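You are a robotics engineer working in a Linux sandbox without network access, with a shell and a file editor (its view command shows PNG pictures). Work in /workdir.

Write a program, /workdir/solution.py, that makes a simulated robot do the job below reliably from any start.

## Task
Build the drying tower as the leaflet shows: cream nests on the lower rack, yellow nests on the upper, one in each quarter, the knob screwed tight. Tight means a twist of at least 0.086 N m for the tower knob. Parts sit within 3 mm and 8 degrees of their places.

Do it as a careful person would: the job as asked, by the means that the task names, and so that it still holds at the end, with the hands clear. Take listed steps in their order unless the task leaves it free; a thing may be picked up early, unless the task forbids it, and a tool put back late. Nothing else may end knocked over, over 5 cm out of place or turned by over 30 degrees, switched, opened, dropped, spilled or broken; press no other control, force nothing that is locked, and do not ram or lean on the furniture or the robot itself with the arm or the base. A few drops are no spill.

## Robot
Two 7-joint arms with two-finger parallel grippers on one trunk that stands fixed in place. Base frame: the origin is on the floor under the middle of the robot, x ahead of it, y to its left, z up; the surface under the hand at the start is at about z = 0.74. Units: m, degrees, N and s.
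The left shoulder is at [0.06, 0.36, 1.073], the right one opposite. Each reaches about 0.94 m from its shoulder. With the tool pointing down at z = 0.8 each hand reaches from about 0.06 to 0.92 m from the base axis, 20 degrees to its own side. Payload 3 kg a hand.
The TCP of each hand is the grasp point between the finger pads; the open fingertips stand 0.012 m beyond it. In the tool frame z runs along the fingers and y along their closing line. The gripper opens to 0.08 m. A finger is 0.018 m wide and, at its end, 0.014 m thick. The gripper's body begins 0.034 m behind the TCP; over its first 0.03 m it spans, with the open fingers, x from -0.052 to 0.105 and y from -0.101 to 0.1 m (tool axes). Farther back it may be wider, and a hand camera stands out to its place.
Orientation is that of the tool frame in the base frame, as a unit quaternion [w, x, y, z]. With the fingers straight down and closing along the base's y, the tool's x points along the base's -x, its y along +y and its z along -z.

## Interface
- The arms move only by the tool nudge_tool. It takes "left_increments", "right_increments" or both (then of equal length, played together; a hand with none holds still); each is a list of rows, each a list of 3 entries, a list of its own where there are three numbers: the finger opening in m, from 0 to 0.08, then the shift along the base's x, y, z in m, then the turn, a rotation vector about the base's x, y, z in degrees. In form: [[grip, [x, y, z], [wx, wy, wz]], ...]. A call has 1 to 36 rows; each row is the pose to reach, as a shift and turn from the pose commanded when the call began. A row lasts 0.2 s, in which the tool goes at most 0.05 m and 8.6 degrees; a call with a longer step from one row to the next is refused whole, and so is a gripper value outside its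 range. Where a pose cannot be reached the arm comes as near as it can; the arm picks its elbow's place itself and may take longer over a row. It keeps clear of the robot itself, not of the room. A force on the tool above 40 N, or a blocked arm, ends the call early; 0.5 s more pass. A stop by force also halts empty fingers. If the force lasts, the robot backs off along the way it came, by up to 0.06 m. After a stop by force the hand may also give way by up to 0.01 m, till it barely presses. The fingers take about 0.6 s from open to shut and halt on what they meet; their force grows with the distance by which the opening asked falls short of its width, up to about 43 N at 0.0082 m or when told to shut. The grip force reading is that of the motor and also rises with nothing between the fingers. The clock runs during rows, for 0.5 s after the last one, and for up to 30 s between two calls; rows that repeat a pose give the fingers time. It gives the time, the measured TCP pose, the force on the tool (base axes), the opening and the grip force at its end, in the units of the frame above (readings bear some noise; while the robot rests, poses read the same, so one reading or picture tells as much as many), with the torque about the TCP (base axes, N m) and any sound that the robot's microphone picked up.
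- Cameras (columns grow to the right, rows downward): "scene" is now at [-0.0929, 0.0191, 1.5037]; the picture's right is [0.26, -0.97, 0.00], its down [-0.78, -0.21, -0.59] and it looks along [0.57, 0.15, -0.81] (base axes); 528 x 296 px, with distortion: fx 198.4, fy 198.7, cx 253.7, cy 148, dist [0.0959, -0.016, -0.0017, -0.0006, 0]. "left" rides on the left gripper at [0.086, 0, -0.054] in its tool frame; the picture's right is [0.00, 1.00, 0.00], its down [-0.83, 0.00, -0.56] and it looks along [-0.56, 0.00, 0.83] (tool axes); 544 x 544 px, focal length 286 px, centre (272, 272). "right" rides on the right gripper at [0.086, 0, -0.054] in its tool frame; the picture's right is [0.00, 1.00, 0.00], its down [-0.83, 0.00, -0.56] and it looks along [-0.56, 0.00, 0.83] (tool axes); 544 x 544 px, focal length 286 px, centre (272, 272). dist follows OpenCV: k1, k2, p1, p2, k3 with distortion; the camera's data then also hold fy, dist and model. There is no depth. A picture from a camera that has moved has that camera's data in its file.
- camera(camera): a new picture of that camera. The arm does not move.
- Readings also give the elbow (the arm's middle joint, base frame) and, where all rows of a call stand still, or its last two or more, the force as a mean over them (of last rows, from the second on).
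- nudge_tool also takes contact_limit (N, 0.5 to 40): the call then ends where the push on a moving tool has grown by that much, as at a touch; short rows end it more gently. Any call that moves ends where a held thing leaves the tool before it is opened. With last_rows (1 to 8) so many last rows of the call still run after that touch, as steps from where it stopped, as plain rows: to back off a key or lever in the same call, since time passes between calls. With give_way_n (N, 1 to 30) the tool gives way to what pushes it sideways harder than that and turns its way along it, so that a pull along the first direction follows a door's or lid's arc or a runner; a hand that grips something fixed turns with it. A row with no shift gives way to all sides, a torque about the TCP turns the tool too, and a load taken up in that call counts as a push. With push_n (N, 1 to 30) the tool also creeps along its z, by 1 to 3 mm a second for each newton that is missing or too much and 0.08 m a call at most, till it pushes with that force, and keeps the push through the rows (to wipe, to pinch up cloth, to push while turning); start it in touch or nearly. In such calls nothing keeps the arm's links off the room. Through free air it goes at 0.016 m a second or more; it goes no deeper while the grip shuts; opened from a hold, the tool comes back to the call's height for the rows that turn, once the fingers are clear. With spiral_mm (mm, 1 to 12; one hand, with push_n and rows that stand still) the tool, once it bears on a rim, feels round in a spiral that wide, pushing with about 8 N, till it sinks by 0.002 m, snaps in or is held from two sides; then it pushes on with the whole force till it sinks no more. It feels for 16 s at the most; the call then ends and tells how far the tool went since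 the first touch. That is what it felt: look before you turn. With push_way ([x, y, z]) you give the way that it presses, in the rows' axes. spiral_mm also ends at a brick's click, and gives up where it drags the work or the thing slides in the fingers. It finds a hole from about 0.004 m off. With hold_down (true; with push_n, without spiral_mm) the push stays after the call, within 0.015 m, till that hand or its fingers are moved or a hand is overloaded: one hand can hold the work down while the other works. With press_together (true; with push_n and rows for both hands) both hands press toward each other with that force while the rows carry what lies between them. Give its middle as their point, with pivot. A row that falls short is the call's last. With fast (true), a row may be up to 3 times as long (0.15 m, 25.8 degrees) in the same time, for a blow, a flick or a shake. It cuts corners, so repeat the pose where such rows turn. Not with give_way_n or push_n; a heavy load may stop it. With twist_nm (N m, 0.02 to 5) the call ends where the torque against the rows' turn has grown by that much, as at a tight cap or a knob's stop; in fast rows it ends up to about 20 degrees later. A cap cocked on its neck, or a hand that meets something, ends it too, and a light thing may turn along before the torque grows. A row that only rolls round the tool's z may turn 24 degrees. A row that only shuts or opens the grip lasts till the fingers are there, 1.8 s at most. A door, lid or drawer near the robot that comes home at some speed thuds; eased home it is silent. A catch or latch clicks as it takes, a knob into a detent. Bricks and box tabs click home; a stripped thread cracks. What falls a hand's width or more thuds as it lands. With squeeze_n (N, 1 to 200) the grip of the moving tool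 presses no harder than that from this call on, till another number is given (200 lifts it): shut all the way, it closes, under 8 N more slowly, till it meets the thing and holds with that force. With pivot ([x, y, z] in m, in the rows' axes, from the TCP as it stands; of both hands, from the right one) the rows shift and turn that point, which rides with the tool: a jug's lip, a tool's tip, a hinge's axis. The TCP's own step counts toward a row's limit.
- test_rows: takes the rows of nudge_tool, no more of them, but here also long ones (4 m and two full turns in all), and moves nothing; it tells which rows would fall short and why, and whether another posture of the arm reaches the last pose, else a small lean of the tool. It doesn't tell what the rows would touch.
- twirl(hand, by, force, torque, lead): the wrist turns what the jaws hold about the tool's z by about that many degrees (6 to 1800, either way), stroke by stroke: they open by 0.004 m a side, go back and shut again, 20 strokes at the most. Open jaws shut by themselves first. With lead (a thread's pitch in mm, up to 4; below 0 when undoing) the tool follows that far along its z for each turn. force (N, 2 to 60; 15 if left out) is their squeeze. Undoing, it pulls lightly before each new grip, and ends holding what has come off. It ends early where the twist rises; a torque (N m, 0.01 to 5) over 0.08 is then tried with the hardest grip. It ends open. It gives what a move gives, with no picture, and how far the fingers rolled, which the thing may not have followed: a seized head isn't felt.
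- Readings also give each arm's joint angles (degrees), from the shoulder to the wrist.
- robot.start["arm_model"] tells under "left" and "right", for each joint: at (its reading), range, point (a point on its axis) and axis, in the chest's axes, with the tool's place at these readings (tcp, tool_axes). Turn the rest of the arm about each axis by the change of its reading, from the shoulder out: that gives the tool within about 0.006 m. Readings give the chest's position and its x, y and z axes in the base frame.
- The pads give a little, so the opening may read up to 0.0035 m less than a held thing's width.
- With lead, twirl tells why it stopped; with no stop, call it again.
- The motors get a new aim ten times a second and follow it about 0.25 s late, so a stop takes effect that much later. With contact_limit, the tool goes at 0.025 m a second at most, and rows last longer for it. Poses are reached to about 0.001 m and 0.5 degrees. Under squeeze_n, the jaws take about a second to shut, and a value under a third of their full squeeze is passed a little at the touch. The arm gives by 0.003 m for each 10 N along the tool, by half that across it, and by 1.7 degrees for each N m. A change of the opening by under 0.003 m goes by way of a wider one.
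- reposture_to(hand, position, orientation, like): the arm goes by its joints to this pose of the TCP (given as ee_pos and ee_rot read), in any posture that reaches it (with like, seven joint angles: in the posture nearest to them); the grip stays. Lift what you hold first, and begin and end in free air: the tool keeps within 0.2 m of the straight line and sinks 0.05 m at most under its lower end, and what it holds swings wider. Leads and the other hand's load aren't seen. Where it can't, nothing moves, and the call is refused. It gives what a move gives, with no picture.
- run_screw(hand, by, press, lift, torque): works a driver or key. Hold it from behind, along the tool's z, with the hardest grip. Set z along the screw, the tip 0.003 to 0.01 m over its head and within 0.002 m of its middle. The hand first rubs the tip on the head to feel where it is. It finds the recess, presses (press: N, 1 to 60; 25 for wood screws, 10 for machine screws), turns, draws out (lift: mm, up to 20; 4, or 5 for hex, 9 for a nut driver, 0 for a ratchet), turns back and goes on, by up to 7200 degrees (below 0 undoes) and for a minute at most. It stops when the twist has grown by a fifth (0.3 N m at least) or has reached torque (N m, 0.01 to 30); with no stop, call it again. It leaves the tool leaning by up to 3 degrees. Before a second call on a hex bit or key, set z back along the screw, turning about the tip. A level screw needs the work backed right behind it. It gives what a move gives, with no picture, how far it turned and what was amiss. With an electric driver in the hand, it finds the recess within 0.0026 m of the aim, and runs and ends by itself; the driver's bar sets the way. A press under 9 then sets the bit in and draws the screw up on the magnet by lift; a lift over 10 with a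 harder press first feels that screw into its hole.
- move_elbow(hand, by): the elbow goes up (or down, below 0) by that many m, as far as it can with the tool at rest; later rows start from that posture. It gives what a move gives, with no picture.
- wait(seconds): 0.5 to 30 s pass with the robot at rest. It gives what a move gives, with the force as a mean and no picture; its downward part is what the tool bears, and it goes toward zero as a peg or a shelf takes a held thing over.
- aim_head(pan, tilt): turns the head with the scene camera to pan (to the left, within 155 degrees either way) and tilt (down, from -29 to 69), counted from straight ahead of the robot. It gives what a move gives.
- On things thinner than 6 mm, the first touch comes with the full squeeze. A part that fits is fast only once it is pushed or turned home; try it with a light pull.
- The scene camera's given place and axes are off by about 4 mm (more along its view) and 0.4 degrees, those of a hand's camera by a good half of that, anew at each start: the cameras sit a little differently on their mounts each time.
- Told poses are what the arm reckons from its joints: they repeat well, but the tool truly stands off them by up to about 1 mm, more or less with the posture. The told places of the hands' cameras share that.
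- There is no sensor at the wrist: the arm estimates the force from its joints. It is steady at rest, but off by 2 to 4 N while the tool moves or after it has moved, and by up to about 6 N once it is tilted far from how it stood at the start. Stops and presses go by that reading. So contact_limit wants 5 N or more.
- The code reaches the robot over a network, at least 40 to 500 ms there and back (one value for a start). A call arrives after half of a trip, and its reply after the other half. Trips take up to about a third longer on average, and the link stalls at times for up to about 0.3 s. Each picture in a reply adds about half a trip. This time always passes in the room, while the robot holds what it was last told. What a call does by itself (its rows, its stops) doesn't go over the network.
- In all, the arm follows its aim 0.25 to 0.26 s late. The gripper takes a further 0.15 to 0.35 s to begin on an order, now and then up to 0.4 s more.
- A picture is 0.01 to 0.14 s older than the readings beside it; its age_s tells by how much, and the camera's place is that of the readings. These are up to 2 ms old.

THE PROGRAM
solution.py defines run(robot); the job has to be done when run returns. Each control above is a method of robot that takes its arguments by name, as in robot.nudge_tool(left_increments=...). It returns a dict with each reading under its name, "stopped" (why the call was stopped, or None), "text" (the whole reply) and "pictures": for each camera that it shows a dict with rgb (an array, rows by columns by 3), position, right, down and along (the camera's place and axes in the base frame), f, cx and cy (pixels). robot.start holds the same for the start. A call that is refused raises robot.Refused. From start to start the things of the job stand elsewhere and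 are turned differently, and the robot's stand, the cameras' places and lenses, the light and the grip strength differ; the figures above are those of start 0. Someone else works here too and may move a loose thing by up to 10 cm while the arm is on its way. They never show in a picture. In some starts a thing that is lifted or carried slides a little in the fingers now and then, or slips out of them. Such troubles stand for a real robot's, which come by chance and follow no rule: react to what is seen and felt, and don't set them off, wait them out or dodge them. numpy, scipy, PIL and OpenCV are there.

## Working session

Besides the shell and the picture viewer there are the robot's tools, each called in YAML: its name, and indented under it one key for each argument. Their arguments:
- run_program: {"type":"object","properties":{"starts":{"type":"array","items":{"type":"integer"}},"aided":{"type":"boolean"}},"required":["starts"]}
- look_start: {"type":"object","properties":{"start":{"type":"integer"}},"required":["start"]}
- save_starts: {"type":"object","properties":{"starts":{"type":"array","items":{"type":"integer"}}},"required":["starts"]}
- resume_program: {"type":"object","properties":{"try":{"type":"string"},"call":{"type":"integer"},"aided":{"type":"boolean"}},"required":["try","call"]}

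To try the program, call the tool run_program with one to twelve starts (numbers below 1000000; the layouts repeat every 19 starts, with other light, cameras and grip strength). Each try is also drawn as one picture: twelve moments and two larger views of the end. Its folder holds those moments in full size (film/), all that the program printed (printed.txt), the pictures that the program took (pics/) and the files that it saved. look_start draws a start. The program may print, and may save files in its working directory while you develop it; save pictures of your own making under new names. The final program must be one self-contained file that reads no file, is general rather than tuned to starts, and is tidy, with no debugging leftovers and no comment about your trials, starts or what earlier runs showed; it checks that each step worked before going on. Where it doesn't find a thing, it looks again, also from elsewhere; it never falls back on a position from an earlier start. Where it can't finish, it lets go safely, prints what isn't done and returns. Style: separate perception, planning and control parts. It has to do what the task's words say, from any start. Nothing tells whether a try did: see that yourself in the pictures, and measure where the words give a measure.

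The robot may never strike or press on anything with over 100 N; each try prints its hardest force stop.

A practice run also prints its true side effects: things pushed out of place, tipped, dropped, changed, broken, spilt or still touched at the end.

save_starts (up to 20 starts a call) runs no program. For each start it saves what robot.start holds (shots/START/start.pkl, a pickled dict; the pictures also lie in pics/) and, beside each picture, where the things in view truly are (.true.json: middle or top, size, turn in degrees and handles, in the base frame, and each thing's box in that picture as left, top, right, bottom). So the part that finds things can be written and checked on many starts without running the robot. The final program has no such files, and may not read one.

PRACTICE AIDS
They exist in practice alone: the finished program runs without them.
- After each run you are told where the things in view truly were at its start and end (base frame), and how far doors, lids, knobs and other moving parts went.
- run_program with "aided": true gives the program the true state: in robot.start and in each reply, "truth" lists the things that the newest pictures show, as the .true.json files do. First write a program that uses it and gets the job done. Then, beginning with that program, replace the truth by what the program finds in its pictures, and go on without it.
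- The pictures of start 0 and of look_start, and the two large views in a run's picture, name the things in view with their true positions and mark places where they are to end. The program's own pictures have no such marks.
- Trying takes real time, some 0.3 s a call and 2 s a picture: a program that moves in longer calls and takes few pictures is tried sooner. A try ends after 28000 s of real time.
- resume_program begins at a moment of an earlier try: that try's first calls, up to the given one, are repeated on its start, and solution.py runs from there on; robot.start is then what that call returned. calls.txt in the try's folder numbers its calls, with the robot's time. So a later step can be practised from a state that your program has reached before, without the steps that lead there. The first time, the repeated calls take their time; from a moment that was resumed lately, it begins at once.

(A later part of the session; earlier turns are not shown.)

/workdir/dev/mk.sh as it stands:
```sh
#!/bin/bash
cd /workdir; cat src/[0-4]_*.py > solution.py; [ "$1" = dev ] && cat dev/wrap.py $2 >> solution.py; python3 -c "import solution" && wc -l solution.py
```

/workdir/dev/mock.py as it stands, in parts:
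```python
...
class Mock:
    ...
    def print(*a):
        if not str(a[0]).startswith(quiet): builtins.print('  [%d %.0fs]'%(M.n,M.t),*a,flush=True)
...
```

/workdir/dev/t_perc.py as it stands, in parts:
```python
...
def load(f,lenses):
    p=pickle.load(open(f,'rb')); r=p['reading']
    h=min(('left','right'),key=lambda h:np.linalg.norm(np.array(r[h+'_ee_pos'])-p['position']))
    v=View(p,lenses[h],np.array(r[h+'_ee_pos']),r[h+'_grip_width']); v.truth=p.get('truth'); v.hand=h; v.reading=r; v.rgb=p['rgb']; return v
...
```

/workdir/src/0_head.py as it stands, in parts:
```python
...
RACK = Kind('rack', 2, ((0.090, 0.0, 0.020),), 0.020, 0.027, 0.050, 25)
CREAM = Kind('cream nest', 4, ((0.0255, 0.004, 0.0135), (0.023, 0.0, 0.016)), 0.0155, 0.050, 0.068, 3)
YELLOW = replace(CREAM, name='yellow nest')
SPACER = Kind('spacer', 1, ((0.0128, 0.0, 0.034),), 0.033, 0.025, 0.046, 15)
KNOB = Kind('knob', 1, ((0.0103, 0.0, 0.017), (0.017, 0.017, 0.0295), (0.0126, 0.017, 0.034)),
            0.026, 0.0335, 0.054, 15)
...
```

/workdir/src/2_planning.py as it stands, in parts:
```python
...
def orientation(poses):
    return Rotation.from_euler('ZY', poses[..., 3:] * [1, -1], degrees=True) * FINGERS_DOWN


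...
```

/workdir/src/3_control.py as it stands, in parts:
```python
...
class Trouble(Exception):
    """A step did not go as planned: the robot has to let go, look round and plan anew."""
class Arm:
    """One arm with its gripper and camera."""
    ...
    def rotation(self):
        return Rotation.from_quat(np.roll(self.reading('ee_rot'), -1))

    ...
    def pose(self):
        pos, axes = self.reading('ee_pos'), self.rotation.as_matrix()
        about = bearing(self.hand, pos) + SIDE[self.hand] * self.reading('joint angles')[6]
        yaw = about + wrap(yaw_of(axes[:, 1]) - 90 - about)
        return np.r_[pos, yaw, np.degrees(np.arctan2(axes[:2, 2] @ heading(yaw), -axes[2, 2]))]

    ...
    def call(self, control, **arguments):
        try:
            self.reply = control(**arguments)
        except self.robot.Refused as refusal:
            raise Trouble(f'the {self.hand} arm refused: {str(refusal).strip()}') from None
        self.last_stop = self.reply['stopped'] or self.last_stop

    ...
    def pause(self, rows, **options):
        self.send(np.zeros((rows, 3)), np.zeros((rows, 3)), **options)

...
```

View /workdir/runs/017_start47/film.png

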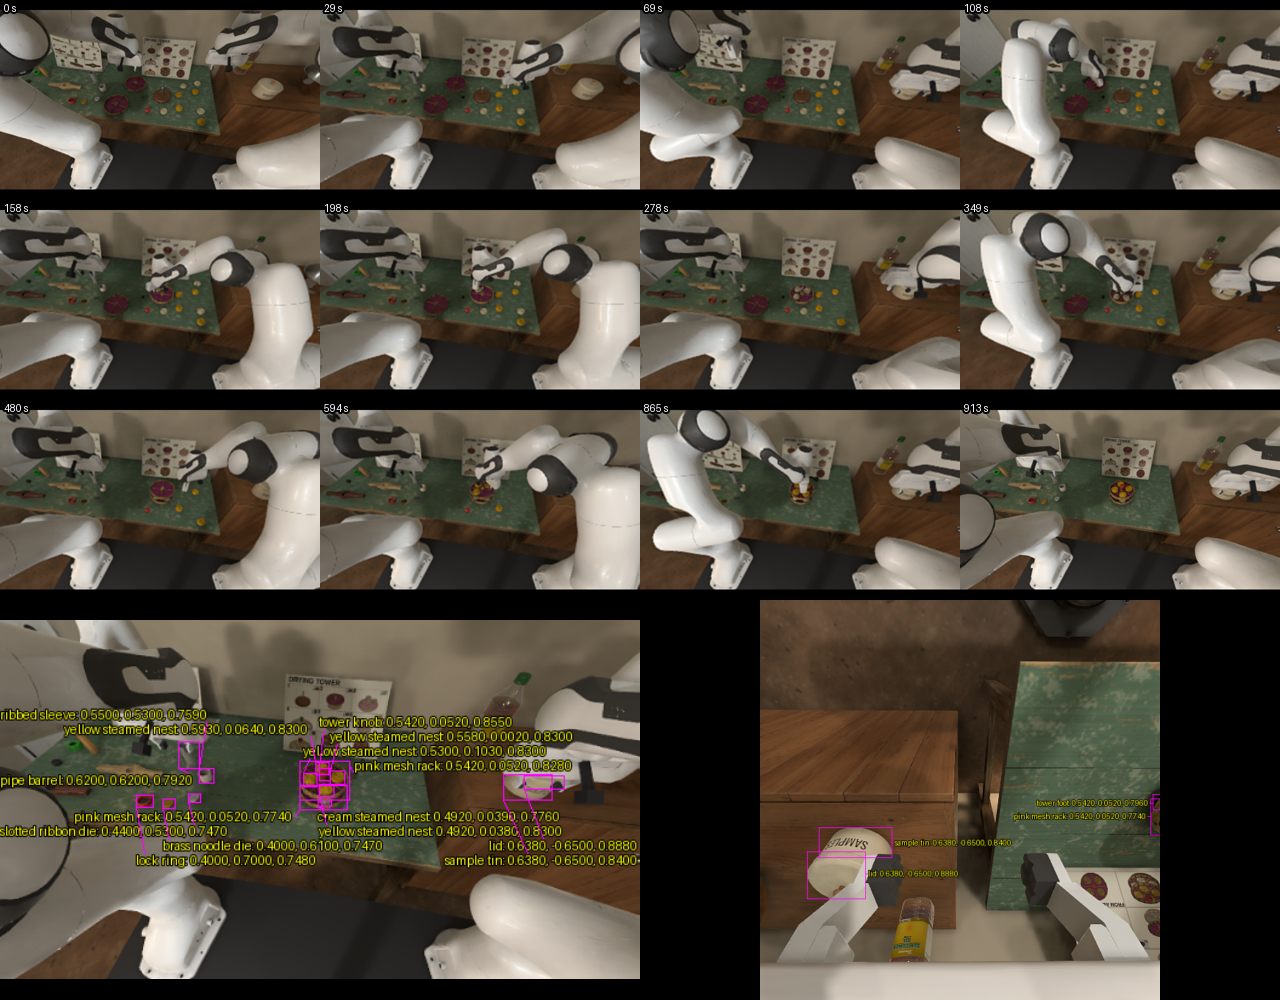

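```bash
cd /workdir && cat > dev/x_drop.py <<'EOF'
# development only: lets parts go at random moments of their carry, to practise the recovery
MAX_TROUBLES = 12
_DUE = {}
_play = Arm.play
def _dropping_play(self, poses, **options):
    if not _DUE:
        rng = np.random.default_rng(int(abs(sum(self.robot.start['left_ee_pos']) + sum(self.robot.start['right_ee_pos'])) * 1e4) + _SALT)
        for kind, n in _KINDS: _DUE[kind] = int(rng.uniform(2, n))
    kind = self.load and self.load.kind
    if kind in _DUE and not options and _DUE[kind] >= 0:
        if _DUE[kind] >= len(poses): _DUE[kind] -= len(poses)
        else:
            k = _DUE[kind]; _DUE[kind] = -1
            if k > 16: _play(self, poses[:k - 10]); poses = poses[k - 10:]; k = 10
            batch = np.vstack([poses, [poses[-1]] * 4])[:k + 3]
            turns = (orientation(batch) * self.rotation.inv()).as_rotvec(degrees=True)
            rows = [[0.0 if i < k else min(kind.width + 0.012, 0.08), s.tolist(), w.tolist()] for i, (s, w) in enumerate(zip(batch[:, :3] - self.pose[:3], turns))]
            self.call(self.robot.nudge_tool, **{f'{self.hand}_increments': rows})
            self.opening = rows[-1][0]; self.pause(3)
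            print('INJECTED DROP', kind.name, self.pose.round(3))
            self.load = None
            raise Trouble(f'the {kind.name} was let go')
    return _play(self, poses, **options)
Arm.play = _dropping_play
_SALT = 0
_KINDS = [(CREAM, 100), (SPACER, 26), (RACK, 55), (YELLOW, 100), (KNOB, 26)]
EOF
dev/mk.sh dev dev/x_drop.py; sed -n 8,16p runs/017_start19/log.txt | cut -c1-100;  grep -A1 "Trouble" runs/017_start19/log.txt | cut -c1-400; grep stock runs/017_start19/log.txt | head -1 | cut -c1-500
```

```text
1883 solution.py
[99 224s] A cream nest lies 0.5 mm from its place.
[110 246s]    in hand cream nest 0.4 m0.86
[123 270s] A cream nest lies 1.0 mm from its place.
[136 299s]    in hand cream nest -1.0 m0.60
[145 313s] A cream nest lies 0.2 mm from its place.
[158 341s]    in hand cream nest -1.1 m0.78
[169 362s] A cream nest lies 0.5 mm from its place.
[179 378s]    in hand spacer -0.5 m0.93
[183 385s] The spacer went 8.3 mm down the rod.
[192 399s] Trouble: something new lies by the rack.
[202 420s] stock [('rac', 0.409, 0.353, 0.74), ('yel', 0.637, -0.182, 0.74), ('yel', 0.796, -0.127, 0.74), ('yel', 0.371, -0.238, 0.74), ('yel', 0.471, -0.064, 0.74), ('kno', 0.335, 0.094, 0.74)] []
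[34 78s] stock [('rac', 0.643, 0.33, 0.74), ('rac', 0.408, 0.354, 0.74), ('cre', 0.559, -0.09, 0.74), ('cre', 0.437, 0.047, 0.74), ('cre', 0.723, 0.038, 0.74), ('cre', 0.369, -0.069, 0.74), ('yel', 0.636, -0.182, 0.74), ('yel', 0.797, -0.127, 0.74), ('yel', 0.471, -0.064, 0.74), ('yel', 0.372, -0.238, 0.74), ('spa', 0.485, 0.21, 0.74), ('kno', 0.335, 0.094, 0.74)] []
```

run_program:
  starts: [38,39,41,42,43,45,46,48,49,51,52,54]
  aided: true

```text
start 38: the program ran to its end; ended at 1446 s after 558 calls; force stops 0; side effects: none; picture: runs/018_start38/film.png
truly, at the start (base frame, m): tower foot middle [0.574, 0.09, 0.796], turned -101.0 degrees; pink mesh rack middle [0.408, 0.353, 0.75], turned -90.0 degrees; cream steamed nest middle [0.369, -0.069, 0.748], turned 12.0 degrees; cream steamed nest middle [0.559, -0.09, 0.748], turned 50.0 degrees; cream steamed nest middle [0.437, 0.047, 0.748], turned -3.0 degrees; cream steamed nest middle [0.722, 0.038, 0.748], turned -102.0 degrees; pink mesh rack middle [0.642, 0.33, 0.75], turned -68.0 degrees; yellow steamed nest middle [0.471, -0.063, 0.748], turned -176.0 degrees; yellow steamed nest middle [0.371, -0.237, 0.748], turned 54.0 degrees; yellow steamed nest middle [0.636, -0.181, 0.748], turned -101.0 degrees; yellow steamed nest middle [0.795, -0.126, 0.748], turned 15.0 degrees; bamboo spacer middle [0.485, 0.209, 0.757], turned 74.0 degrees; tower knob middle [0.335, 0.094, 0.757], turned -47.0 degrees; sunflower oil bottle middle [0.858, -0.5, 0.936], turned -80.0 degrees; lid middle [0.638, -0.6, 0.888], turned -90.0 degrees; leaflet middle [0.873, 0.154, 0.873], turned -90.0 degrees
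truly, at the end (base frame, m): pink mesh rack middle [0.572, 0.089, 0.774], turned -97.0 degrees; cream steamed nest middle [0.531, 0.057, 0.776], turned 42.0 degrees; cream steamed nest middle [0.54, 0.131, 0.776], turned 58.0 degrees; pink mesh rack middle [0.573, 0.089, 0.828], turned -97.0 degrees; yellow steamed nest middle [0.606, 0.046, 0.83], turned -136.0 degrees; yellow steamed nest middle [0.614, 0.121, 0.83], turned 151.0 degrees; yellow steamed nest middle [0.531, 0.057, 0.83], turned -94.0 degrees; yellow steamed nest middle [0.541, 0.131, 0.83], turned 100.0 degrees; tower knob middle [0.572, 0.089, 0.855], turned -67.0 degrees; slotted ribbon die middle [0.44, 0.58, 0.747], turned -60.0 degrees; lid middle [0.638, -0.6, 0.888], turned -90.0 degrees; ribbed sleeve middle [0.55, 0.58, 0.759], turned -90.0 degrees; brass noodle die middle [0.4, 0.66, 0.747], turned -90.0 degrees; sample tin middle [0.638, -0.6, 0.84], turned -90.0 degrees; pipe barrel middle [0.62, 0.67, 0.792], turned -90.0 degrees; lock ring middle [0.4, 0.75, 0.748], turned -90.0 degrees
troubles 5 | [558 1446s] The tower is built and its knob is tight. | cpu 62

start 39: the program ran to its end; ended at 1142 s after 533 calls; force stops 0; side effects: none; picture: runs/018_start39/film.png
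truly, at the start (base frame, m): tower foot middle [0.474, 0.124, 0.796], turned -100.0 degrees; pink mesh rack middle [0.335, 0.395, 0.75], turned 100.0 degrees; cream steamed nest middle [0.374, -0.079, 0.748], turned 109.0 degrees; cream steamed nest middle [0.672, 0.142, 0.748], turned 85.0 degrees; cream steamed nest middle [0.357, -0.19, 0.748], turned -151.0 degrees; cream steamed nest middle [0.472, -0.188, 0.748], turned 34.0 degrees; pink mesh rack middle [0.569, 0.389, 0.75], turned -86.0 degrees; yellow steamed nest middle [0.561, -0.083, 0.748], turned 17.0 degrees; yellow steamed nest middle [0.328, 0.164, 0.748], turned 155.0 degrees; yellow steamed nest middle [0.646, 0.013, 0.748], turned -51.0 degrees; yellow steamed nest middle [0.692, -0.133, 0.748], turned 122.0 degrees; bamboo spacer middle [0.328, 0.024, 0.757], turned -100.0 degrees; tower knob middle [0.535, -0.003, 0.757], turned -150.0 degrees; ribbed sleeve middle [0.5, 0.63, 0.759], turned -90.0 degrees; slotted ribbon die middle [0.39, 0.63, 0.747], turned -60.0 degrees; pipe barrel middle [0.57, 0.72, 0.792], turned -90.0 degrees
truly, at the end (base frame, m): pink mesh rack middle [0.474, 0.121, 0.828], turned -34.0 degrees; cream steamed nest middle [0.422, 0.11, 0.776], turned 151.0 degrees; pink mesh rack middle [0.474, 0.121, 0.774], turned -124.0 degrees; yellow steamed nest middle [0.464, 0.173, 0.83], turned -11.0 degrees; yellow steamed nest middle [0.422, 0.11, 0.83], turned 7.0 degrees; yellow steamed nest middle [0.485, 0.068, 0.83], turned -141.0 degrees; yellow steamed nest middle [0.526, 0.131, 0.83], turned 78.0 degrees; tower knob middle [0.474, 0.121, 0.855], turned 129.0 degrees; lid middle [0.588, -0.55, 0.888], turned -90.0 degrees; sample tin middle [0.588, -0.55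, 0.84], turned -90.0 degrees; slotted ribbon die middle [0.39, 0.63, 0.747], turned -60.0 degrees; ribbed sleeve middle [0.5, 0.63, 0.759], turned -90.0 degrees; brass noodle die middle [0.35, 0.71, 0.747], turned -90.0 degrees; lid middle [0.808, -0.45, 1.067], turned -80.0 degrees; pipe barrel middle [0.57, 0.72, 0.792], turned -90.0 degrees
troubles 5 | [533 1142s] The tower is built and its knob is tight. | cpu 61

start 41: the program ran to its end; ended at 1447 s after 624 calls; force stops 0; side effects: none; picture: runs/018_start41/film.png
truly, at the start (base frame, m): tower foot middle [0.567, -0.051, 0.796], turned -59.0 degrees; pink mesh rack middle [0.47, 0.324, 0.75], turned -91.0 degrees; cream steamed nest middle [0.494, -0.353, 0.748], turned 138.0 degrees; cream steamed nest middle [0.742, -0.122, 0.748], turned 9.0 degrees; cream steamed nest middle [0.568, -0.243, 0.748], turned 118.0 degrees; cream steamed nest middle [0.79, -0.259, 0.748], turned -17.0 degrees; pink mesh rack middle [0.688, 0.266, 0.75], turned -92.0 degrees; yellow steamed nest middle [0.648, -0.305, 0.748], turned 88.0 degrees; yellow steamed nest middle [0.398, -0.277, 0.748], turned -82.0 degrees; yellow steamed nest middle [0.419, -0.141, 0.748], turned 103.0 degrees; yellow steamed nest middle [0.752, 0.121, 0.748], turned -170.0 degrees; bamboo spacer middle [0.408, 0.123, 0.757], turned 31.0 degrees; tower knob middle [0.502, 0.148, 0.757], turned -6.0 degrees; ribbed sleeve middle [0.6, 0.48, 0.759], turned -90.0 degrees; slotted ribbon die middle [0.49, 0.48, 0.747], turned -60.0 degrees; pipe barrel middle [0.67, 0.57, 0.792], turned -90.0 degrees
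truly, at the end (base frame, m): tower foot middle [0.566, -0.053, 0.796], turned -60.0 degrees; pink mesh rack middle [0.566, -0.053, 0.828], turned -91.0 degrees; cream steamed nest middle [0.602, -0.091, 0.776], turned 177.0 degrees; cream steamed nest middle [0.604, -0.016, 0.776], turned 33.0 degrees; cream steamed nest middle [0.531, -0.017, 0.776], turned 147.0 degrees; cream steamed nest middle [0.53, -0.089, 0.776], turned 120.0 degrees; pink mesh rack middle [0.566, -0.053, 0.774], turned -91.0 degrees; yellow steamed nest middle [0.602, -0.091, 0.83], turned 92.0 degrees; yellow steamed nest middle [0.528, -0.09, 0.83], turned -69.0 degrees; yellow steamed nest middle [0.605, -0.016, 0.83], turned 117.0 degrees; yellow steamed nest middle [0.529, -0.015, 0.83], turned -12.0 degrees; tower knob middle [0.566, -0.053, 0.855], turned 5.0 degrees; slotted ribbon die middle [0.49, 0.48, 0.747], turned -60.0 degrees; brass noodle die middle [0.45, 0.56, 0.747], turned -90.0 degrees; ribbed sleeve middle [0.6, 0.48, 0.759], turned -90.0 degrees; lock ring middle [0.45, 0.65, 0.748], turned -90.0 degrees
troubles 7 | [624 1446s] The tower is built and its knob is tight. | cpu 94

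start 42: the program ran to its end; ended at 1802 s after 784 calls; force stops 0; side effects: none; picture: runs/018_start42/film.png
truly, at the start (base frame, m): tower foot middle [0.652, 0.087, 0.796], turned -60.0 degrees; pink mesh rack middle [0.421, 0.39, 0.75], turned -95.0 degrees; cream steamed nest middle [0.393, -0.087, 0.748], turned 61.0 degrees; cream steamed nest middle [0.479, 0.025, 0.748], turned -165.0 degrees; cream steamed nest middle [0.497, 0.101, 0.748], turned 90.0 degrees; cream steamed nest middle [0.566, -0.099, 0.748], turned -80.0 degrees; pink mesh rack middle [0.633, 0.355, 0.75], turned -72.0 degrees; yellow steamed nest middle [0.553, -0.185, 0.748], turned -111.0 degrees; yellow steamed nest middle [0.344, -0.192, 0.748], turned 132.0 degrees; yellow steamed nest middle [0.659, -0.135, 0.748], turned 27.0 degrees; yellow steamed nest middle [0.621, -0.269, 0.748], turned -32.0 degrees; bamboo spacer middle [0.392, 0.08, 0.757], turned 79.0 degrees; tower knob middle [0.334, 0.112, 0.757], turned 107.0 degrees; slotted ribbon die middle [0.44, 0.58, 0.747], turned -60.0 degrees; lid middle [0.858, -0.5, 1.067], turned -80.0 degrees; ribbed sleeve middle [0.55, 0.58, 0.759], turned -90.0 degrees
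truly, at the end (base frame, m): tower foot middle [0.63, 0.078, 0.796], turned -60.0 degrees; pink mesh rack middle [0.63, 0.078, 0.828], turned -90.0 degrees; cream steamed nest middle [0.592, 0.041, 0.776], turned 56.0 degrees; cream steamed nest middle [0.593, 0.114, 0.776], turned -149.0 degrees; cream steamed nest middle [0.667, 0.041, 0.776], turned -85.0 degrees; pink mesh rack middle [0.63, 0.078, 0.774], turned -90.0 degrees; yellow steamed nest middle [0.553, -0.185, 0.748], turned -111.0 degrees; yellow steamed nest middle [0.344, -0.192, 0.748], turned 132.0 degrees; yellow steamed nest middle [0.659, -0.135, 0.748], turned 27.0 degrees; yellow steamed nest middle [0.621, -0.269, 0.748], turned -32.0 degrees; tower knob middle [0.334, 0.112, 0.757], turned 107.0 degrees; slotted ribbon die middle [0.44, 0.58, 0.747], turned -60.0 degrees; lid middle [0.638, -0.6, 0.888], turned -90.0 degrees; ribbed sleeve middle [0.55, 0.58, 0.759], turned -90.0 degrees; brass noodle die middle [0.4, 0.66, 0.747], turned -90.0 degrees; sample tin middle [0.638, -0.6, 0.84], turned -90.0 degrees
troubles 13 | [784 1802s] Not done: rack, yellow nest, yellow nest, yellow nest, yellow nest, knob. | cpu 272

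start 43: the program ran to its end; ended at 1856 s after 767 calls; force stops 0; side effects: none; picture: runs/018_start43/film.png
truly, at the start (base frame, m): tower foot middle [0.789, 0.085, 0.796], turned 158.0 degrees; pink mesh rack middle [0.538, 0.294, 0.75], turned 111.0 degrees; cream steamed nest middle [0.516, -0.069, 0.748], turned -159.0 degrees; cream steamed nest middle [0.718, -0.074, 0.748], turned -64.0 degrees; cream steamed nest middle [0.511, -0.288, 0.748], turned -122.0 degrees; cream steamed nest middle [0.772, -0.264, 0.748], turned -19.0 degrees; pink mesh rack middle [0.792, 0.34, 0.75], turned -80.0 degrees; yellow steamed nest middle [0.594, -0.155, 0.748], turned -161.0 degrees; yellow steamed nest middle [0.82, -0.148, 0.748], turned -175.0 degrees; yellow steamed nest middle [0.677, -0.185, 0.748], turned -112.0 degrees; yellow steamed nest middle [0.652, 0.037, 0.748], turned 0.0 degrees; bamboo spacer middle [0.628, 0.1, 0.757], turned 155.0 degrees; tower knob middle [0.545, 0.072, 0.757], turned -90.0 degrees; slotted ribbon die middle [0.59, 0.53, 0.747], turned -60.0 degrees; ribbed sleeve middle [0.7, 0.53, 0.759], turned -90.0 degrees; brass noodle die middle [0.55, 0.61, 0.747], turned -90.0 degrees
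truly, at the end (base frame, m): tower foot middle [0.659, 0.04, 0.796], turned 158.0 degrees; pink mesh rack middle [0.659, 0.04, 0.774], turned 90.0 degrees; cream steamed nest middle [0.622, 0.077, 0.776], turned -94.0 degrees; cream steamed nest middle [0.622, 0.002, 0.776], turned 28.0 degrees; cream steamed nest middle [0.697, 0.002, 0.776], turned -23.0 degrees; pink mesh rack middle [0.659, 0.039, 0.828], turned -89.0 degrees; yellow steamed nest middle [0.594, -0.155, 0.748], turned -161.0 degrees; yellow steamed nest middle [0.82, -0.148, 0.748], turned -175.0 degrees; yellow steamed nest middle [0.677, -0.185, 0.748], turned -112.0 degrees; yellow steamed nest middle [0.511, -0.185, 0.748], turned -31.0 degrees; tower knob middle [0.496, 0.115, 0.757], turned -120.0 degrees; slotted ribbon die middle [0.59, 0.53, 0.747], turned -60.0 degrees; brass noodle die middle [0.55, 0.61, 0.747], turned -90.0 degrees; lock ring middle [0.55, 0.7, 0.748], turned -90.0 degrees; ribbed sleeve middle [0.7, 0.53, 0.759], turned -90.0 degrees
troubles 13 | [767 1856s] Not done: rack, yellow nest, yellow nest, yellow nest, yellow nest, knob. | cpu 236

start 45: the program ran to its end; ended at 2132 s after 856 calls; force stops 0; side effects: none; picture: runs/018_start45/film.png
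truly, at the start (base frame, m): tower foot middle [0.642, -0.087, 0.796], turned 98.0 degrees; pink mesh rack middle [0.416, 0.223, 0.75], turned -93.0 degrees; cream steamed nest middle [0.505, 0.031, 0.748], turned 106.0 degrees; cream steamed nest middle [0.46, -0.053, 0.748], turned -34.0 degrees; cream steamed nest middle [0.527, -0.341, 0.748], turned -123.0 degrees; cream steamed nest middle [0.69, -0.28, 0.748], turned -153.0 degrees; pink mesh rack middle [0.653, 0.142, 0.75], turned -90.0 degrees; yellow steamed nest middle [0.362, -0.039, 0.748], turned 133.0 degrees; yellow steamed nest middle [0.438, -0.384, 0.748], turned 166.0 degrees; yellow steamed nest middle [0.609, -0.356, 0.748], turned 179.0 degrees; yellow steamed nest middle [0.501, -0.227, 0.748], turned 149.0 degrees; bamboo spacer middle [0.376, 0.036, 0.757], turned -107.0 degrees; tower knob middle [0.421, -0.234, 0.757], turned -95.0 degrees; lid middle [0.638, -0.75, 0.888], turned -90.0 degrees; sample tin middle [0.638, -0.75, 0.84], turned -90.0 degrees; sunflower oil bottle middle [0.858, -0.65, 0.936], turned -80.0 degrees
truly, at the end (base frame, m): tower foot middle [0.626, -0.079, 0.796], turned 69.0 degrees; pink mesh rack middle [0.626, -0.079, 0.828], turned -120.0 degrees; cream steamed nest middle [0.575, -0.093, 0.776], turned 11.0 degrees; cream steamed nest middle [0.639, -0.129, 0.776], turned -106.0 degrees; pink mesh rack middle [0.625, -0.079, 0.774], turned -120.0 degrees; yellow steamed nest middle [0.574, -0.093, 0.83], turned 107.0 degrees; yellow steamed nest middle [0.641, -0.13, 0.83], turned 151.0 degrees; yellow steamed nest middle [0.676, -0.066, 0.83], turned 153.0 degrees; yellow steamed nest middle [0.612, -0.027, 0.83], turned 64.0 degrees; tower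 knob middle [0.626, -0.079, 0.855], turned -141.0 degrees; slotted ribbon die middle [0.44, 0.43, 0.747], turned -60.0 degrees; brass noodle die middle [0.4, 0.51, 0.747], turned -90.0 degrees; ribbed sleeve middle [0.55, 0.43, 0.759], turned -90.0 degrees; lock ring middle [0.4, 0.6, 0.748], turned -90.0 degrees; pipe barrel middle [0.62, 0.52, 0.792], turned -90.0 degrees; lid middle [0.638, -0.75, 0.888], turned -90.0 degrees
troubles 10 | [856 2132s] The tower is built and its knob is tight. | cpu 126

start 46: the program ran to its end; ended at 1543 s after 628 calls; force stops 0; side effects: none; picture: runs/018_start46/film.png
truly, at the start (base frame, m): tower foot middle [0.63, 0.0, 0.796], turned -112.0 degrees; pink mesh rack middle [0.58, 0.251, 0.75], turned -86.0 degrees; cream steamed nest middle [0.485, -0.141, 0.748], turned -21.0 degrees; cream steamed nest middle [0.631, -0.361, 0.748], turned -119.0 degrees; cream steamed nest middle [0.712, -0.258, 0.748], turned -91.0 degrees; cream steamed nest middle [0.774, -0.028, 0.748], turned 15.0 degrees; pink mesh rack middle [0.793, 0.205, 0.75], turned 5.0 degrees; yellow steamed nest middle [0.647, -0.161, 0.748], turned 168.0 degrees; yellow steamed nest middle [0.529, -0.242, 0.748], turned 177.0 degrees; yellow steamed nest middle [0.783, -0.196, 0.748], turned 84.0 degrees; yellow steamed nest middle [0.905, -0.299, 0.748], turned 74.0 degrees; bamboo spacer middle [0.488, -0.057, 0.757], turned 37.0 degrees; tower knob middle [0.636, -0.276, 0.757], turned -138.0 degrees; ribbed sleeve middle [0.7, 0.48, 0.759], turned -90.0 degrees; slotted ribbon die middle [0.59, 0.48, 0.747], turned -60.0 degrees; leaflet middle [1.003, 0.027, 0.873], turned -90.0 degrees
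truly, at the end (base frame, m): tower foot middle [0.631, -0.001, 0.796], turned -118.0 degrees; pink mesh rack middle [0.632, -0.002, 0.774], turned -97.0 degrees; cream steamed nest middle [0.591, -0.035, 0.776], turned 169.0 degrees; cream steamed nest middle [0.664, -0.043, 0.776], turned -112.0 degrees; cream steamed nest middle [0.599, 0.038, 0.776], turned -127.0 degrees; pink mesh rack middle [0.631, -0.001, 0.828], turned -7.0 degrees; yellow steamed nest middle [0.592, -0.033, 0.83], turned -96.0 degrees; yellow steamed nest middle [0.599, 0.04, 0.83], turned 178.0 degrees; yellow steamed nest middle [0.671, 0.032, 0.83], turned 93.0 degrees; yellow steamed nest middle [0.664, -0.043, 0.83], turned -18.0 degrees; tower knob middle [0.631, -0.001, 0.855], turned -156.0 degrees; brass noodle die middle [0.55, 0.56, 0.747], turned -90.0 degrees; slotted ribbon die middle [0.59, 0.48, 0.747], turned -60.0 degrees; lock ring middle [0.55, 0.65, 0.748], turned -90.0 degrees; ribbed sleeve middle [0.7, 0.48, 0.759], turned -90.0 degrees
troubles 6 | [628 1543s] The tower is built and its knob is tight. | cpu 116

start 48: the program ran to its end; ended at 1577 s after 685 calls; force stops 0; side effects: none; picture: runs/018_start48/film.png
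truly, at the start (base frame, m): tower foot middle [0.628, 0.185, 0.796], turned -12.0 degrees; pink mesh rack middle [0.518, 0.468, 0.75], turned -94.0 degrees; cream steamed nest middle [0.488, -0.002, 0.748], turned -26.0 degrees; cream steamed nest middle [0.764, 0.02, 0.748], turned 64.0 degrees; cream steamed nest middle [0.687, -0.078, 0.748], turned -68.0 degrees; cream steamed nest middle [0.768, 0.163, 0.748], turned -135.0 degrees; pink mesh rack middle [0.772, 0.464, 0.75], turned -81.0 degrees; yellow steamed nest middle [0.576, 0.023, 0.748], turned 158.0 degrees; yellow steamed nest middle [0.524, -0.12, 0.748], turned -53.0 degrees; yellow steamed nest middle [0.673, 0.016, 0.748], turned -102.0 degrees; yellow steamed nest middle [0.751, -0.155, 0.748], turned 176.0 degrees; bamboo spacer middle [0.457, 0.263, 0.757], turned -104.0 degrees; tower knob middle [0.475, 0.15, 0.757], turned 3.0 degrees; leaflet middle [0.972, 0.106, 0.873], turned -91.0 degrees; sunflower oil bottle middle [0.958, -0.45, 0.936], turned -80.0 degrees; lid middle [0.738, -0.55, 0.888], turned -90.0 degrees
truly, at the end (base frame, m): pink mesh rack middle [0.587, 0.129, 0.774], turned -103.0 degrees; cream steamed nest middle [0.543, 0.101, 0.776], turned -143.0 degrees; pink mesh rack middle [0.587, 0.129, 0.828], turned -103.0 degrees; yellow steamed nest middle [0.615, 0.083, 0.83], turned 118.0 degrees; yellow steamed nest middle [0.631, 0.156, 0.83], turned -66.0 degrees; yellow steamed nest middle [0.558, 0.173, 0.83], turned -153.0 degrees; yellow steamed nest middle [0.543, 0.1, 0.83], turned 171.0 degrees; tower knob middle [0.587, 0.129, 0.855], turned -11.0 degrees; slotted ribbon die middle [0.54, 0.63, 0.747], turned -60.0 degrees; lid middle [0.738, -0.55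, 0.888], turned -90.0 degrees; brass noodle die middle [0.5, 0.71, 0.747], turned -90.0 degrees; sample tin middle [0.738, -0.55, 0.84], turned -90.0 degrees; ribbed sleeve middle [0.65, 0.63, 0.759], turned -90.0 degrees
troubles 8 | [685 1577s] The tower is built and its knob is tight. | cpu 90

start 49: the program ran to its end; ended at 2716 s after 1151 calls; force stops 0; side effects: none; picture: runs/018_start49/film.png
truly, at the start (base frame, m): tower foot middle [0.55, 0.063, 0.796], turned -76.0 degrees; pink mesh rack middle [0.369, 0.381, 0.75], turned 4.0 degrees; cream steamed nest middle [0.621, -0.063, 0.748], turned 1.0 degrees; cream steamed nest middle [0.361, -0.151, 0.748], turned 142.0 degrees; cream steamed nest middle [0.473, -0.287, 0.748], turned 29.0 degrees; cream steamed nest middle [0.651, -0.261, 0.748], turned -113.0 degrees; pink mesh rack middle [0.584, 0.37, 0.75], turned 3.0 degrees; yellow steamed nest middle [0.327, 0.147, 0.748], turned -51.0 degrees; yellow steamed nest middle [0.414, 0.056, 0.748], turned -80.0 degrees; yellow steamed nest middle [0.368, -0.256, 0.748], turned -16.0 degrees; yellow steamed nest middle [0.447, -0.105, 0.748], turned 76.0 degrees; bamboo spacer middle [0.427, 0.166, 0.757], turned 65.0 degrees; tower knob middle [0.398, -0.033, 0.757], turned -132.0 degrees; ribbed sleeve middle [0.5, 0.53, 0.759], turned -90.0 degrees; pipe barrel middle [0.57, 0.62, 0.792], turned -90.0 degrees; slotted ribbon die middle [0.39, 0.53, 0.747], turned -60.0 degrees
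truly, at the end (base frame, m): tower foot middle [0.55, 0.063, 0.796], turned -76.0 degrees; pink mesh rack middle [0.55, 0.063, 0.828], turned 91.0 degrees; cream steamed nest middle [0.514, 0.025, 0.776], turned 104.0 degrees; cream steamed nest middle [0.512, 0.1, 0.776], turned -76.0 degrees; pink mesh rack middle [0.55, 0.063, 0.774], turned 1.0 degrees; yellow steamed nest middle [0.514, 0.025, 0.83], turned -19.0 degrees; yellow steamed nest middle [0.588, 0.028, 0.83], turned -18.0 degrees; yellow steamed nest middle [0.512, 0.1, 0.83], turned -20.0 degrees; yellow steamed nest middle [0.587, 0.101, 0.83], turned 42.0 degrees; slotted ribbon die middle [0.39, 0.53, 0.747], turned -60.0 degrees; ribbed sleeve middle [0.5, 0.53, 0.759], turned -90.0 degrees; lid middle [0.588, -0.65, 0.888], turned -90.0 degrees; brass noodle die middle [0.35, 0.61, 0.747], turned -90.0 degrees; sample tin middle [0.588, -0.65, 0.84], turned -90.0 degrees; pipe barrel middle [0.57, 0.62, 0.792], turned -90.0 degrees; lock ring middle [0.35, 0.7, 0.748], turned -90.0 degrees
troubles 13 | [1151 2716s] Not done: knob. | cpu 234

start 51: the program ran to its end; ended at 1268 s after 519 calls; force stops 0; side effects: none; picture: runs/018_start51/film.png
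truly, at the start (base frame, m): tower foot middle [0.51, 0.04, 0.796], turned 175.0 degrees; pink mesh rack middle [0.417, 0.278, 0.75], turned -88.0 degrees; cream steamed nest middle [0.444, -0.267, 0.748], turned -135.0 degrees; cream steamed nest middle [0.735, -0.258, 0.748], turned -8.0 degrees; cream steamed nest middle [0.38, -0.05, 0.748], turned -15.0 degrees; cream steamed nest middle [0.671, -0.101, 0.748], turned 69.0 degrees; pink mesh rack middle [0.635, 0.246, 0.75], turned -72.0 degrees; yellow steamed nest middle [0.648, -0.185, 0.748], turned 98.0 degrees; yellow steamed nest middle [0.522, -0.142, 0.748], turned -31.0 degrees; yellow steamed nest middle [0.564, -0.267, 0.748], turned -88.0 degrees; yellow steamed nest middle [0.679, 0.024, 0.748], turned -113.0 degrees; bamboo spacer middle [0.404, -0.123, 0.757], turned 63.0 degrees; tower knob middle [0.351, 0.092, 0.757], turned 73.0 degrees
truly, at the end (base frame, m): pink mesh rack middle [0.508, 0.04, 0.774], turned -97.0 degrees; cream steamed nest middle [0.467, 0.008, 0.776], turned 173.0 degrees; pink mesh rack middle [0.508, 0.04, 0.828], turned -97.0 degrees; yellow steamed nest middle [0.55, 0.073, 0.83], turned 95.0 degrees; yellow steamed nest middle [0.541, -0.001, 0.83], turned -18.0 degrees; yellow steamed nest middle [0.466, 0.007, 0.83], turned -50.0 degrees; yellow steamed nest middle [0.475, 0.081, 0.83], turned -125.0 degrees; tower knob middle [0.508, 0.04, 0.855], turned 53.0 degrees; slotted ribbon die middle [0.44, 0.53, 0.747], turned -60.0 degrees; brass noodle die middle [0.4, 0.61, 0.747], turned -90.0 degrees; ribbed sleeve middle [0.55, 0.53, 0.759], turned -90.0 degrees; lid middle [0.638, -0.65, 0.888], turned -90.0 degrees; sample tin middle [0.638, -0.65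, 0.84], turned -90.0 degrees; pipe barrel middle [0.62, 0.62, 0.792], turned -90.0 degrees; lock ring middle [0.4, 0.7, 0.748], turned -90.0 degrees
troubles 5 | [519 1268s] The tower is built and its knob is tight. | cpu 69

start 52: the program ran to its end; ended at 2158 s after 962 calls; force stops 0; side effects: ds knob on the floor; picture: runs/018_start52/film.png
truly, at the start (base frame, m): tower foot middle [0.592, 0.154, 0.796], turned -85.0 degrees; pink mesh rack middle [0.477, 0.462, 0.75], turned -85.0 degrees; cream steamed nest middle [0.438, -0.099, 0.748], turned -74.0 degrees; cream steamed nest middle [0.577, -0.102, 0.748], turned -154.0 degrees; cream steamed nest middle [0.646, -0.199, 0.748], turned 3.0 degrees; cream steamed nest middle [0.751, -0.018, 0.748], turned -87.0 degrees; pink mesh rack middle [0.692, 0.405, 0.75], turned -86.0 degrees; yellow steamed nest middle [0.471, -0.009, 0.748], turned 107.0 degrees; yellow steamed nest middle [0.462, 0.129, 0.748], turned 81.0 degrees; yellow steamed nest middle [0.742, 0.087, 0.748], turned -173.0 degrees; yellow steamed nest middle [0.779, -0.168, 0.748], turned -93.0 degrees; bamboo spacer middle [0.726, 0.246, 0.757], turned 152.0 degrees; tower knob middle [0.454, 0.227, 0.757], turned 23.0 degrees; slotted ribbon die middle [0.49, 0.63, 0.747], turned -60.0 degrees; ribbed sleeve middle [0.6, 0.63, 0.759], turned -90.0 degrees
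truly, at the end (base frame, m): tower foot middle [0.589, 0.124, 0.796], turned -84.0 degrees; pink mesh rack middle [0.589, 0.124, 0.828], turned -89.0 degrees; cream steamed nest middle [0.55, 0.159, 0.776], turned -38.0 degrees; cream steamed nest middle [0.553, 0.086, 0.776], turned 125.0 degrees; pink mesh rack middle [0.588, 0.123, 0.774], turned -89.0 degrees; yellow steamed nest middle [0.625, 0.161, 0.83], turned 133.0 degrees; yellow steamed nest middle [0.626, 0.087, 0.83], turned 27.0 degrees; yellow steamed nest middle [0.552, 0.159, 0.83], turned 98.0 degrees; yellow steamed nest middle [0.552, 0.086, 0.83], turned -56.0 degrees; tower knob middle [0.173, 0.195, 0.017], turned 166.0 degrees; lid middle [0.688, -0.55, 0.888], turned -90.0 degrees; slotted ribbon die middle [0.49, 0.63, 0.747], turned -60.0 degrees; sample tin middle [0.688, -0.55, 0.84], turned -90.0 degrees; brass noodle die middle [0.45, 0.71, 0.747], turned -90.0 degrees; ribbed sleeve middle [0.6, 0.63, 0.759], turned -90.0 degrees
troubles 13 | [962 2158s] Not done: knob. | cpu 149

start 54: the program ran to its end; ended at 1937 s after 879 calls; force stops 0; side effects: none; picture: runs/018_start54/film.png
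truly, at the start (base frame, m): tower foot middle [0.618, -0.036, 0.796], turned -97.0 degrees; pink mesh rack middle [0.523, 0.24, 0.75], turned 96.0 degrees; cream steamed nest middle [0.57, -0.317, 0.748], turned 180.0 degrees; cream steamed nest middle [0.728, -0.204, 0.748], turned -25.0 degrees; cream steamed nest middle [0.841, -0.284, 0.748], turned -116.0 degrees; cream steamed nest middle [0.475, -0.17, 0.748], turned -30.0 degrees; pink mesh rack middle [0.742, 0.277, 0.75], turned -1.0 degrees; yellow steamed nest middle [0.739, -0.309, 0.748], turned -142.0 degrees; yellow steamed nest middle [0.586, -0.222, 0.748], turned -73.0 degrees; yellow steamed nest middle [0.661, -0.354, 0.748], turned 1.0 degrees; yellow steamed nest middle [0.745, -0.037, 0.748], turned 74.0 degrees; bamboo spacer middle [0.469, 0.01, 0.757], turned 126.0 degrees; tower knob middle [0.462, -0.058, 0.757], turned 162.0 degrees; slotted ribbon die middle [0.54, 0.48, 0.747], turned -60.0 degrees; ribbed sleeve middle [0.65, 0.48, 0.759], turned -90.0 degrees
truly, at the end (base frame, m): tower foot middle [0.616, -0.037, 0.796], turned -100.0 degrees; pink mesh rack middle [0.616, -0.036, 0.774], turned 87.0 degrees; cream steamed nest middle [0.652, -0.075, 0.776], turned -164.0 degrees; cream steamed nest middle [0.581, 0.002, 0.776], turned -41.0 degrees; cream steamed nest middle [0.578, -0.071, 0.776], turned -87.0 degrees; pink mesh rack middle [0.616, -0.037, 0.828], turned -3.0 degrees; yellow steamed nest middle [0.657, -0.001, 0.83], turned -150.0 degrees; yellow steamed nest middle [0.652, -0.076, 0.83], turned -75.0 degrees; yellow steamed nest middle [0.581, 0.002, 0.83], turned -151.0 degrees; yellow steamed nest middle [0.577, -0.072, 0.83], turned 72.0 degrees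; tower knob middle [0.616, -0.037, 0.855], turned 143.0 degrees; slotted ribbon die middle [0.54, 0.48, 0.747], turned -60.0 degrees; brass noodle die middle [0.5, 0.56, 0.747], turned -90.0 degrees; lock ring middle [0.5, 0.65, 0.748], turned -90.0 degrees; ribbed sleeve middle [0.65, 0.48, 0.759], turned -90.0 degrees
troubles 5 | [879 1937s] The tower is built and its knob is tight. | cpu 97
```

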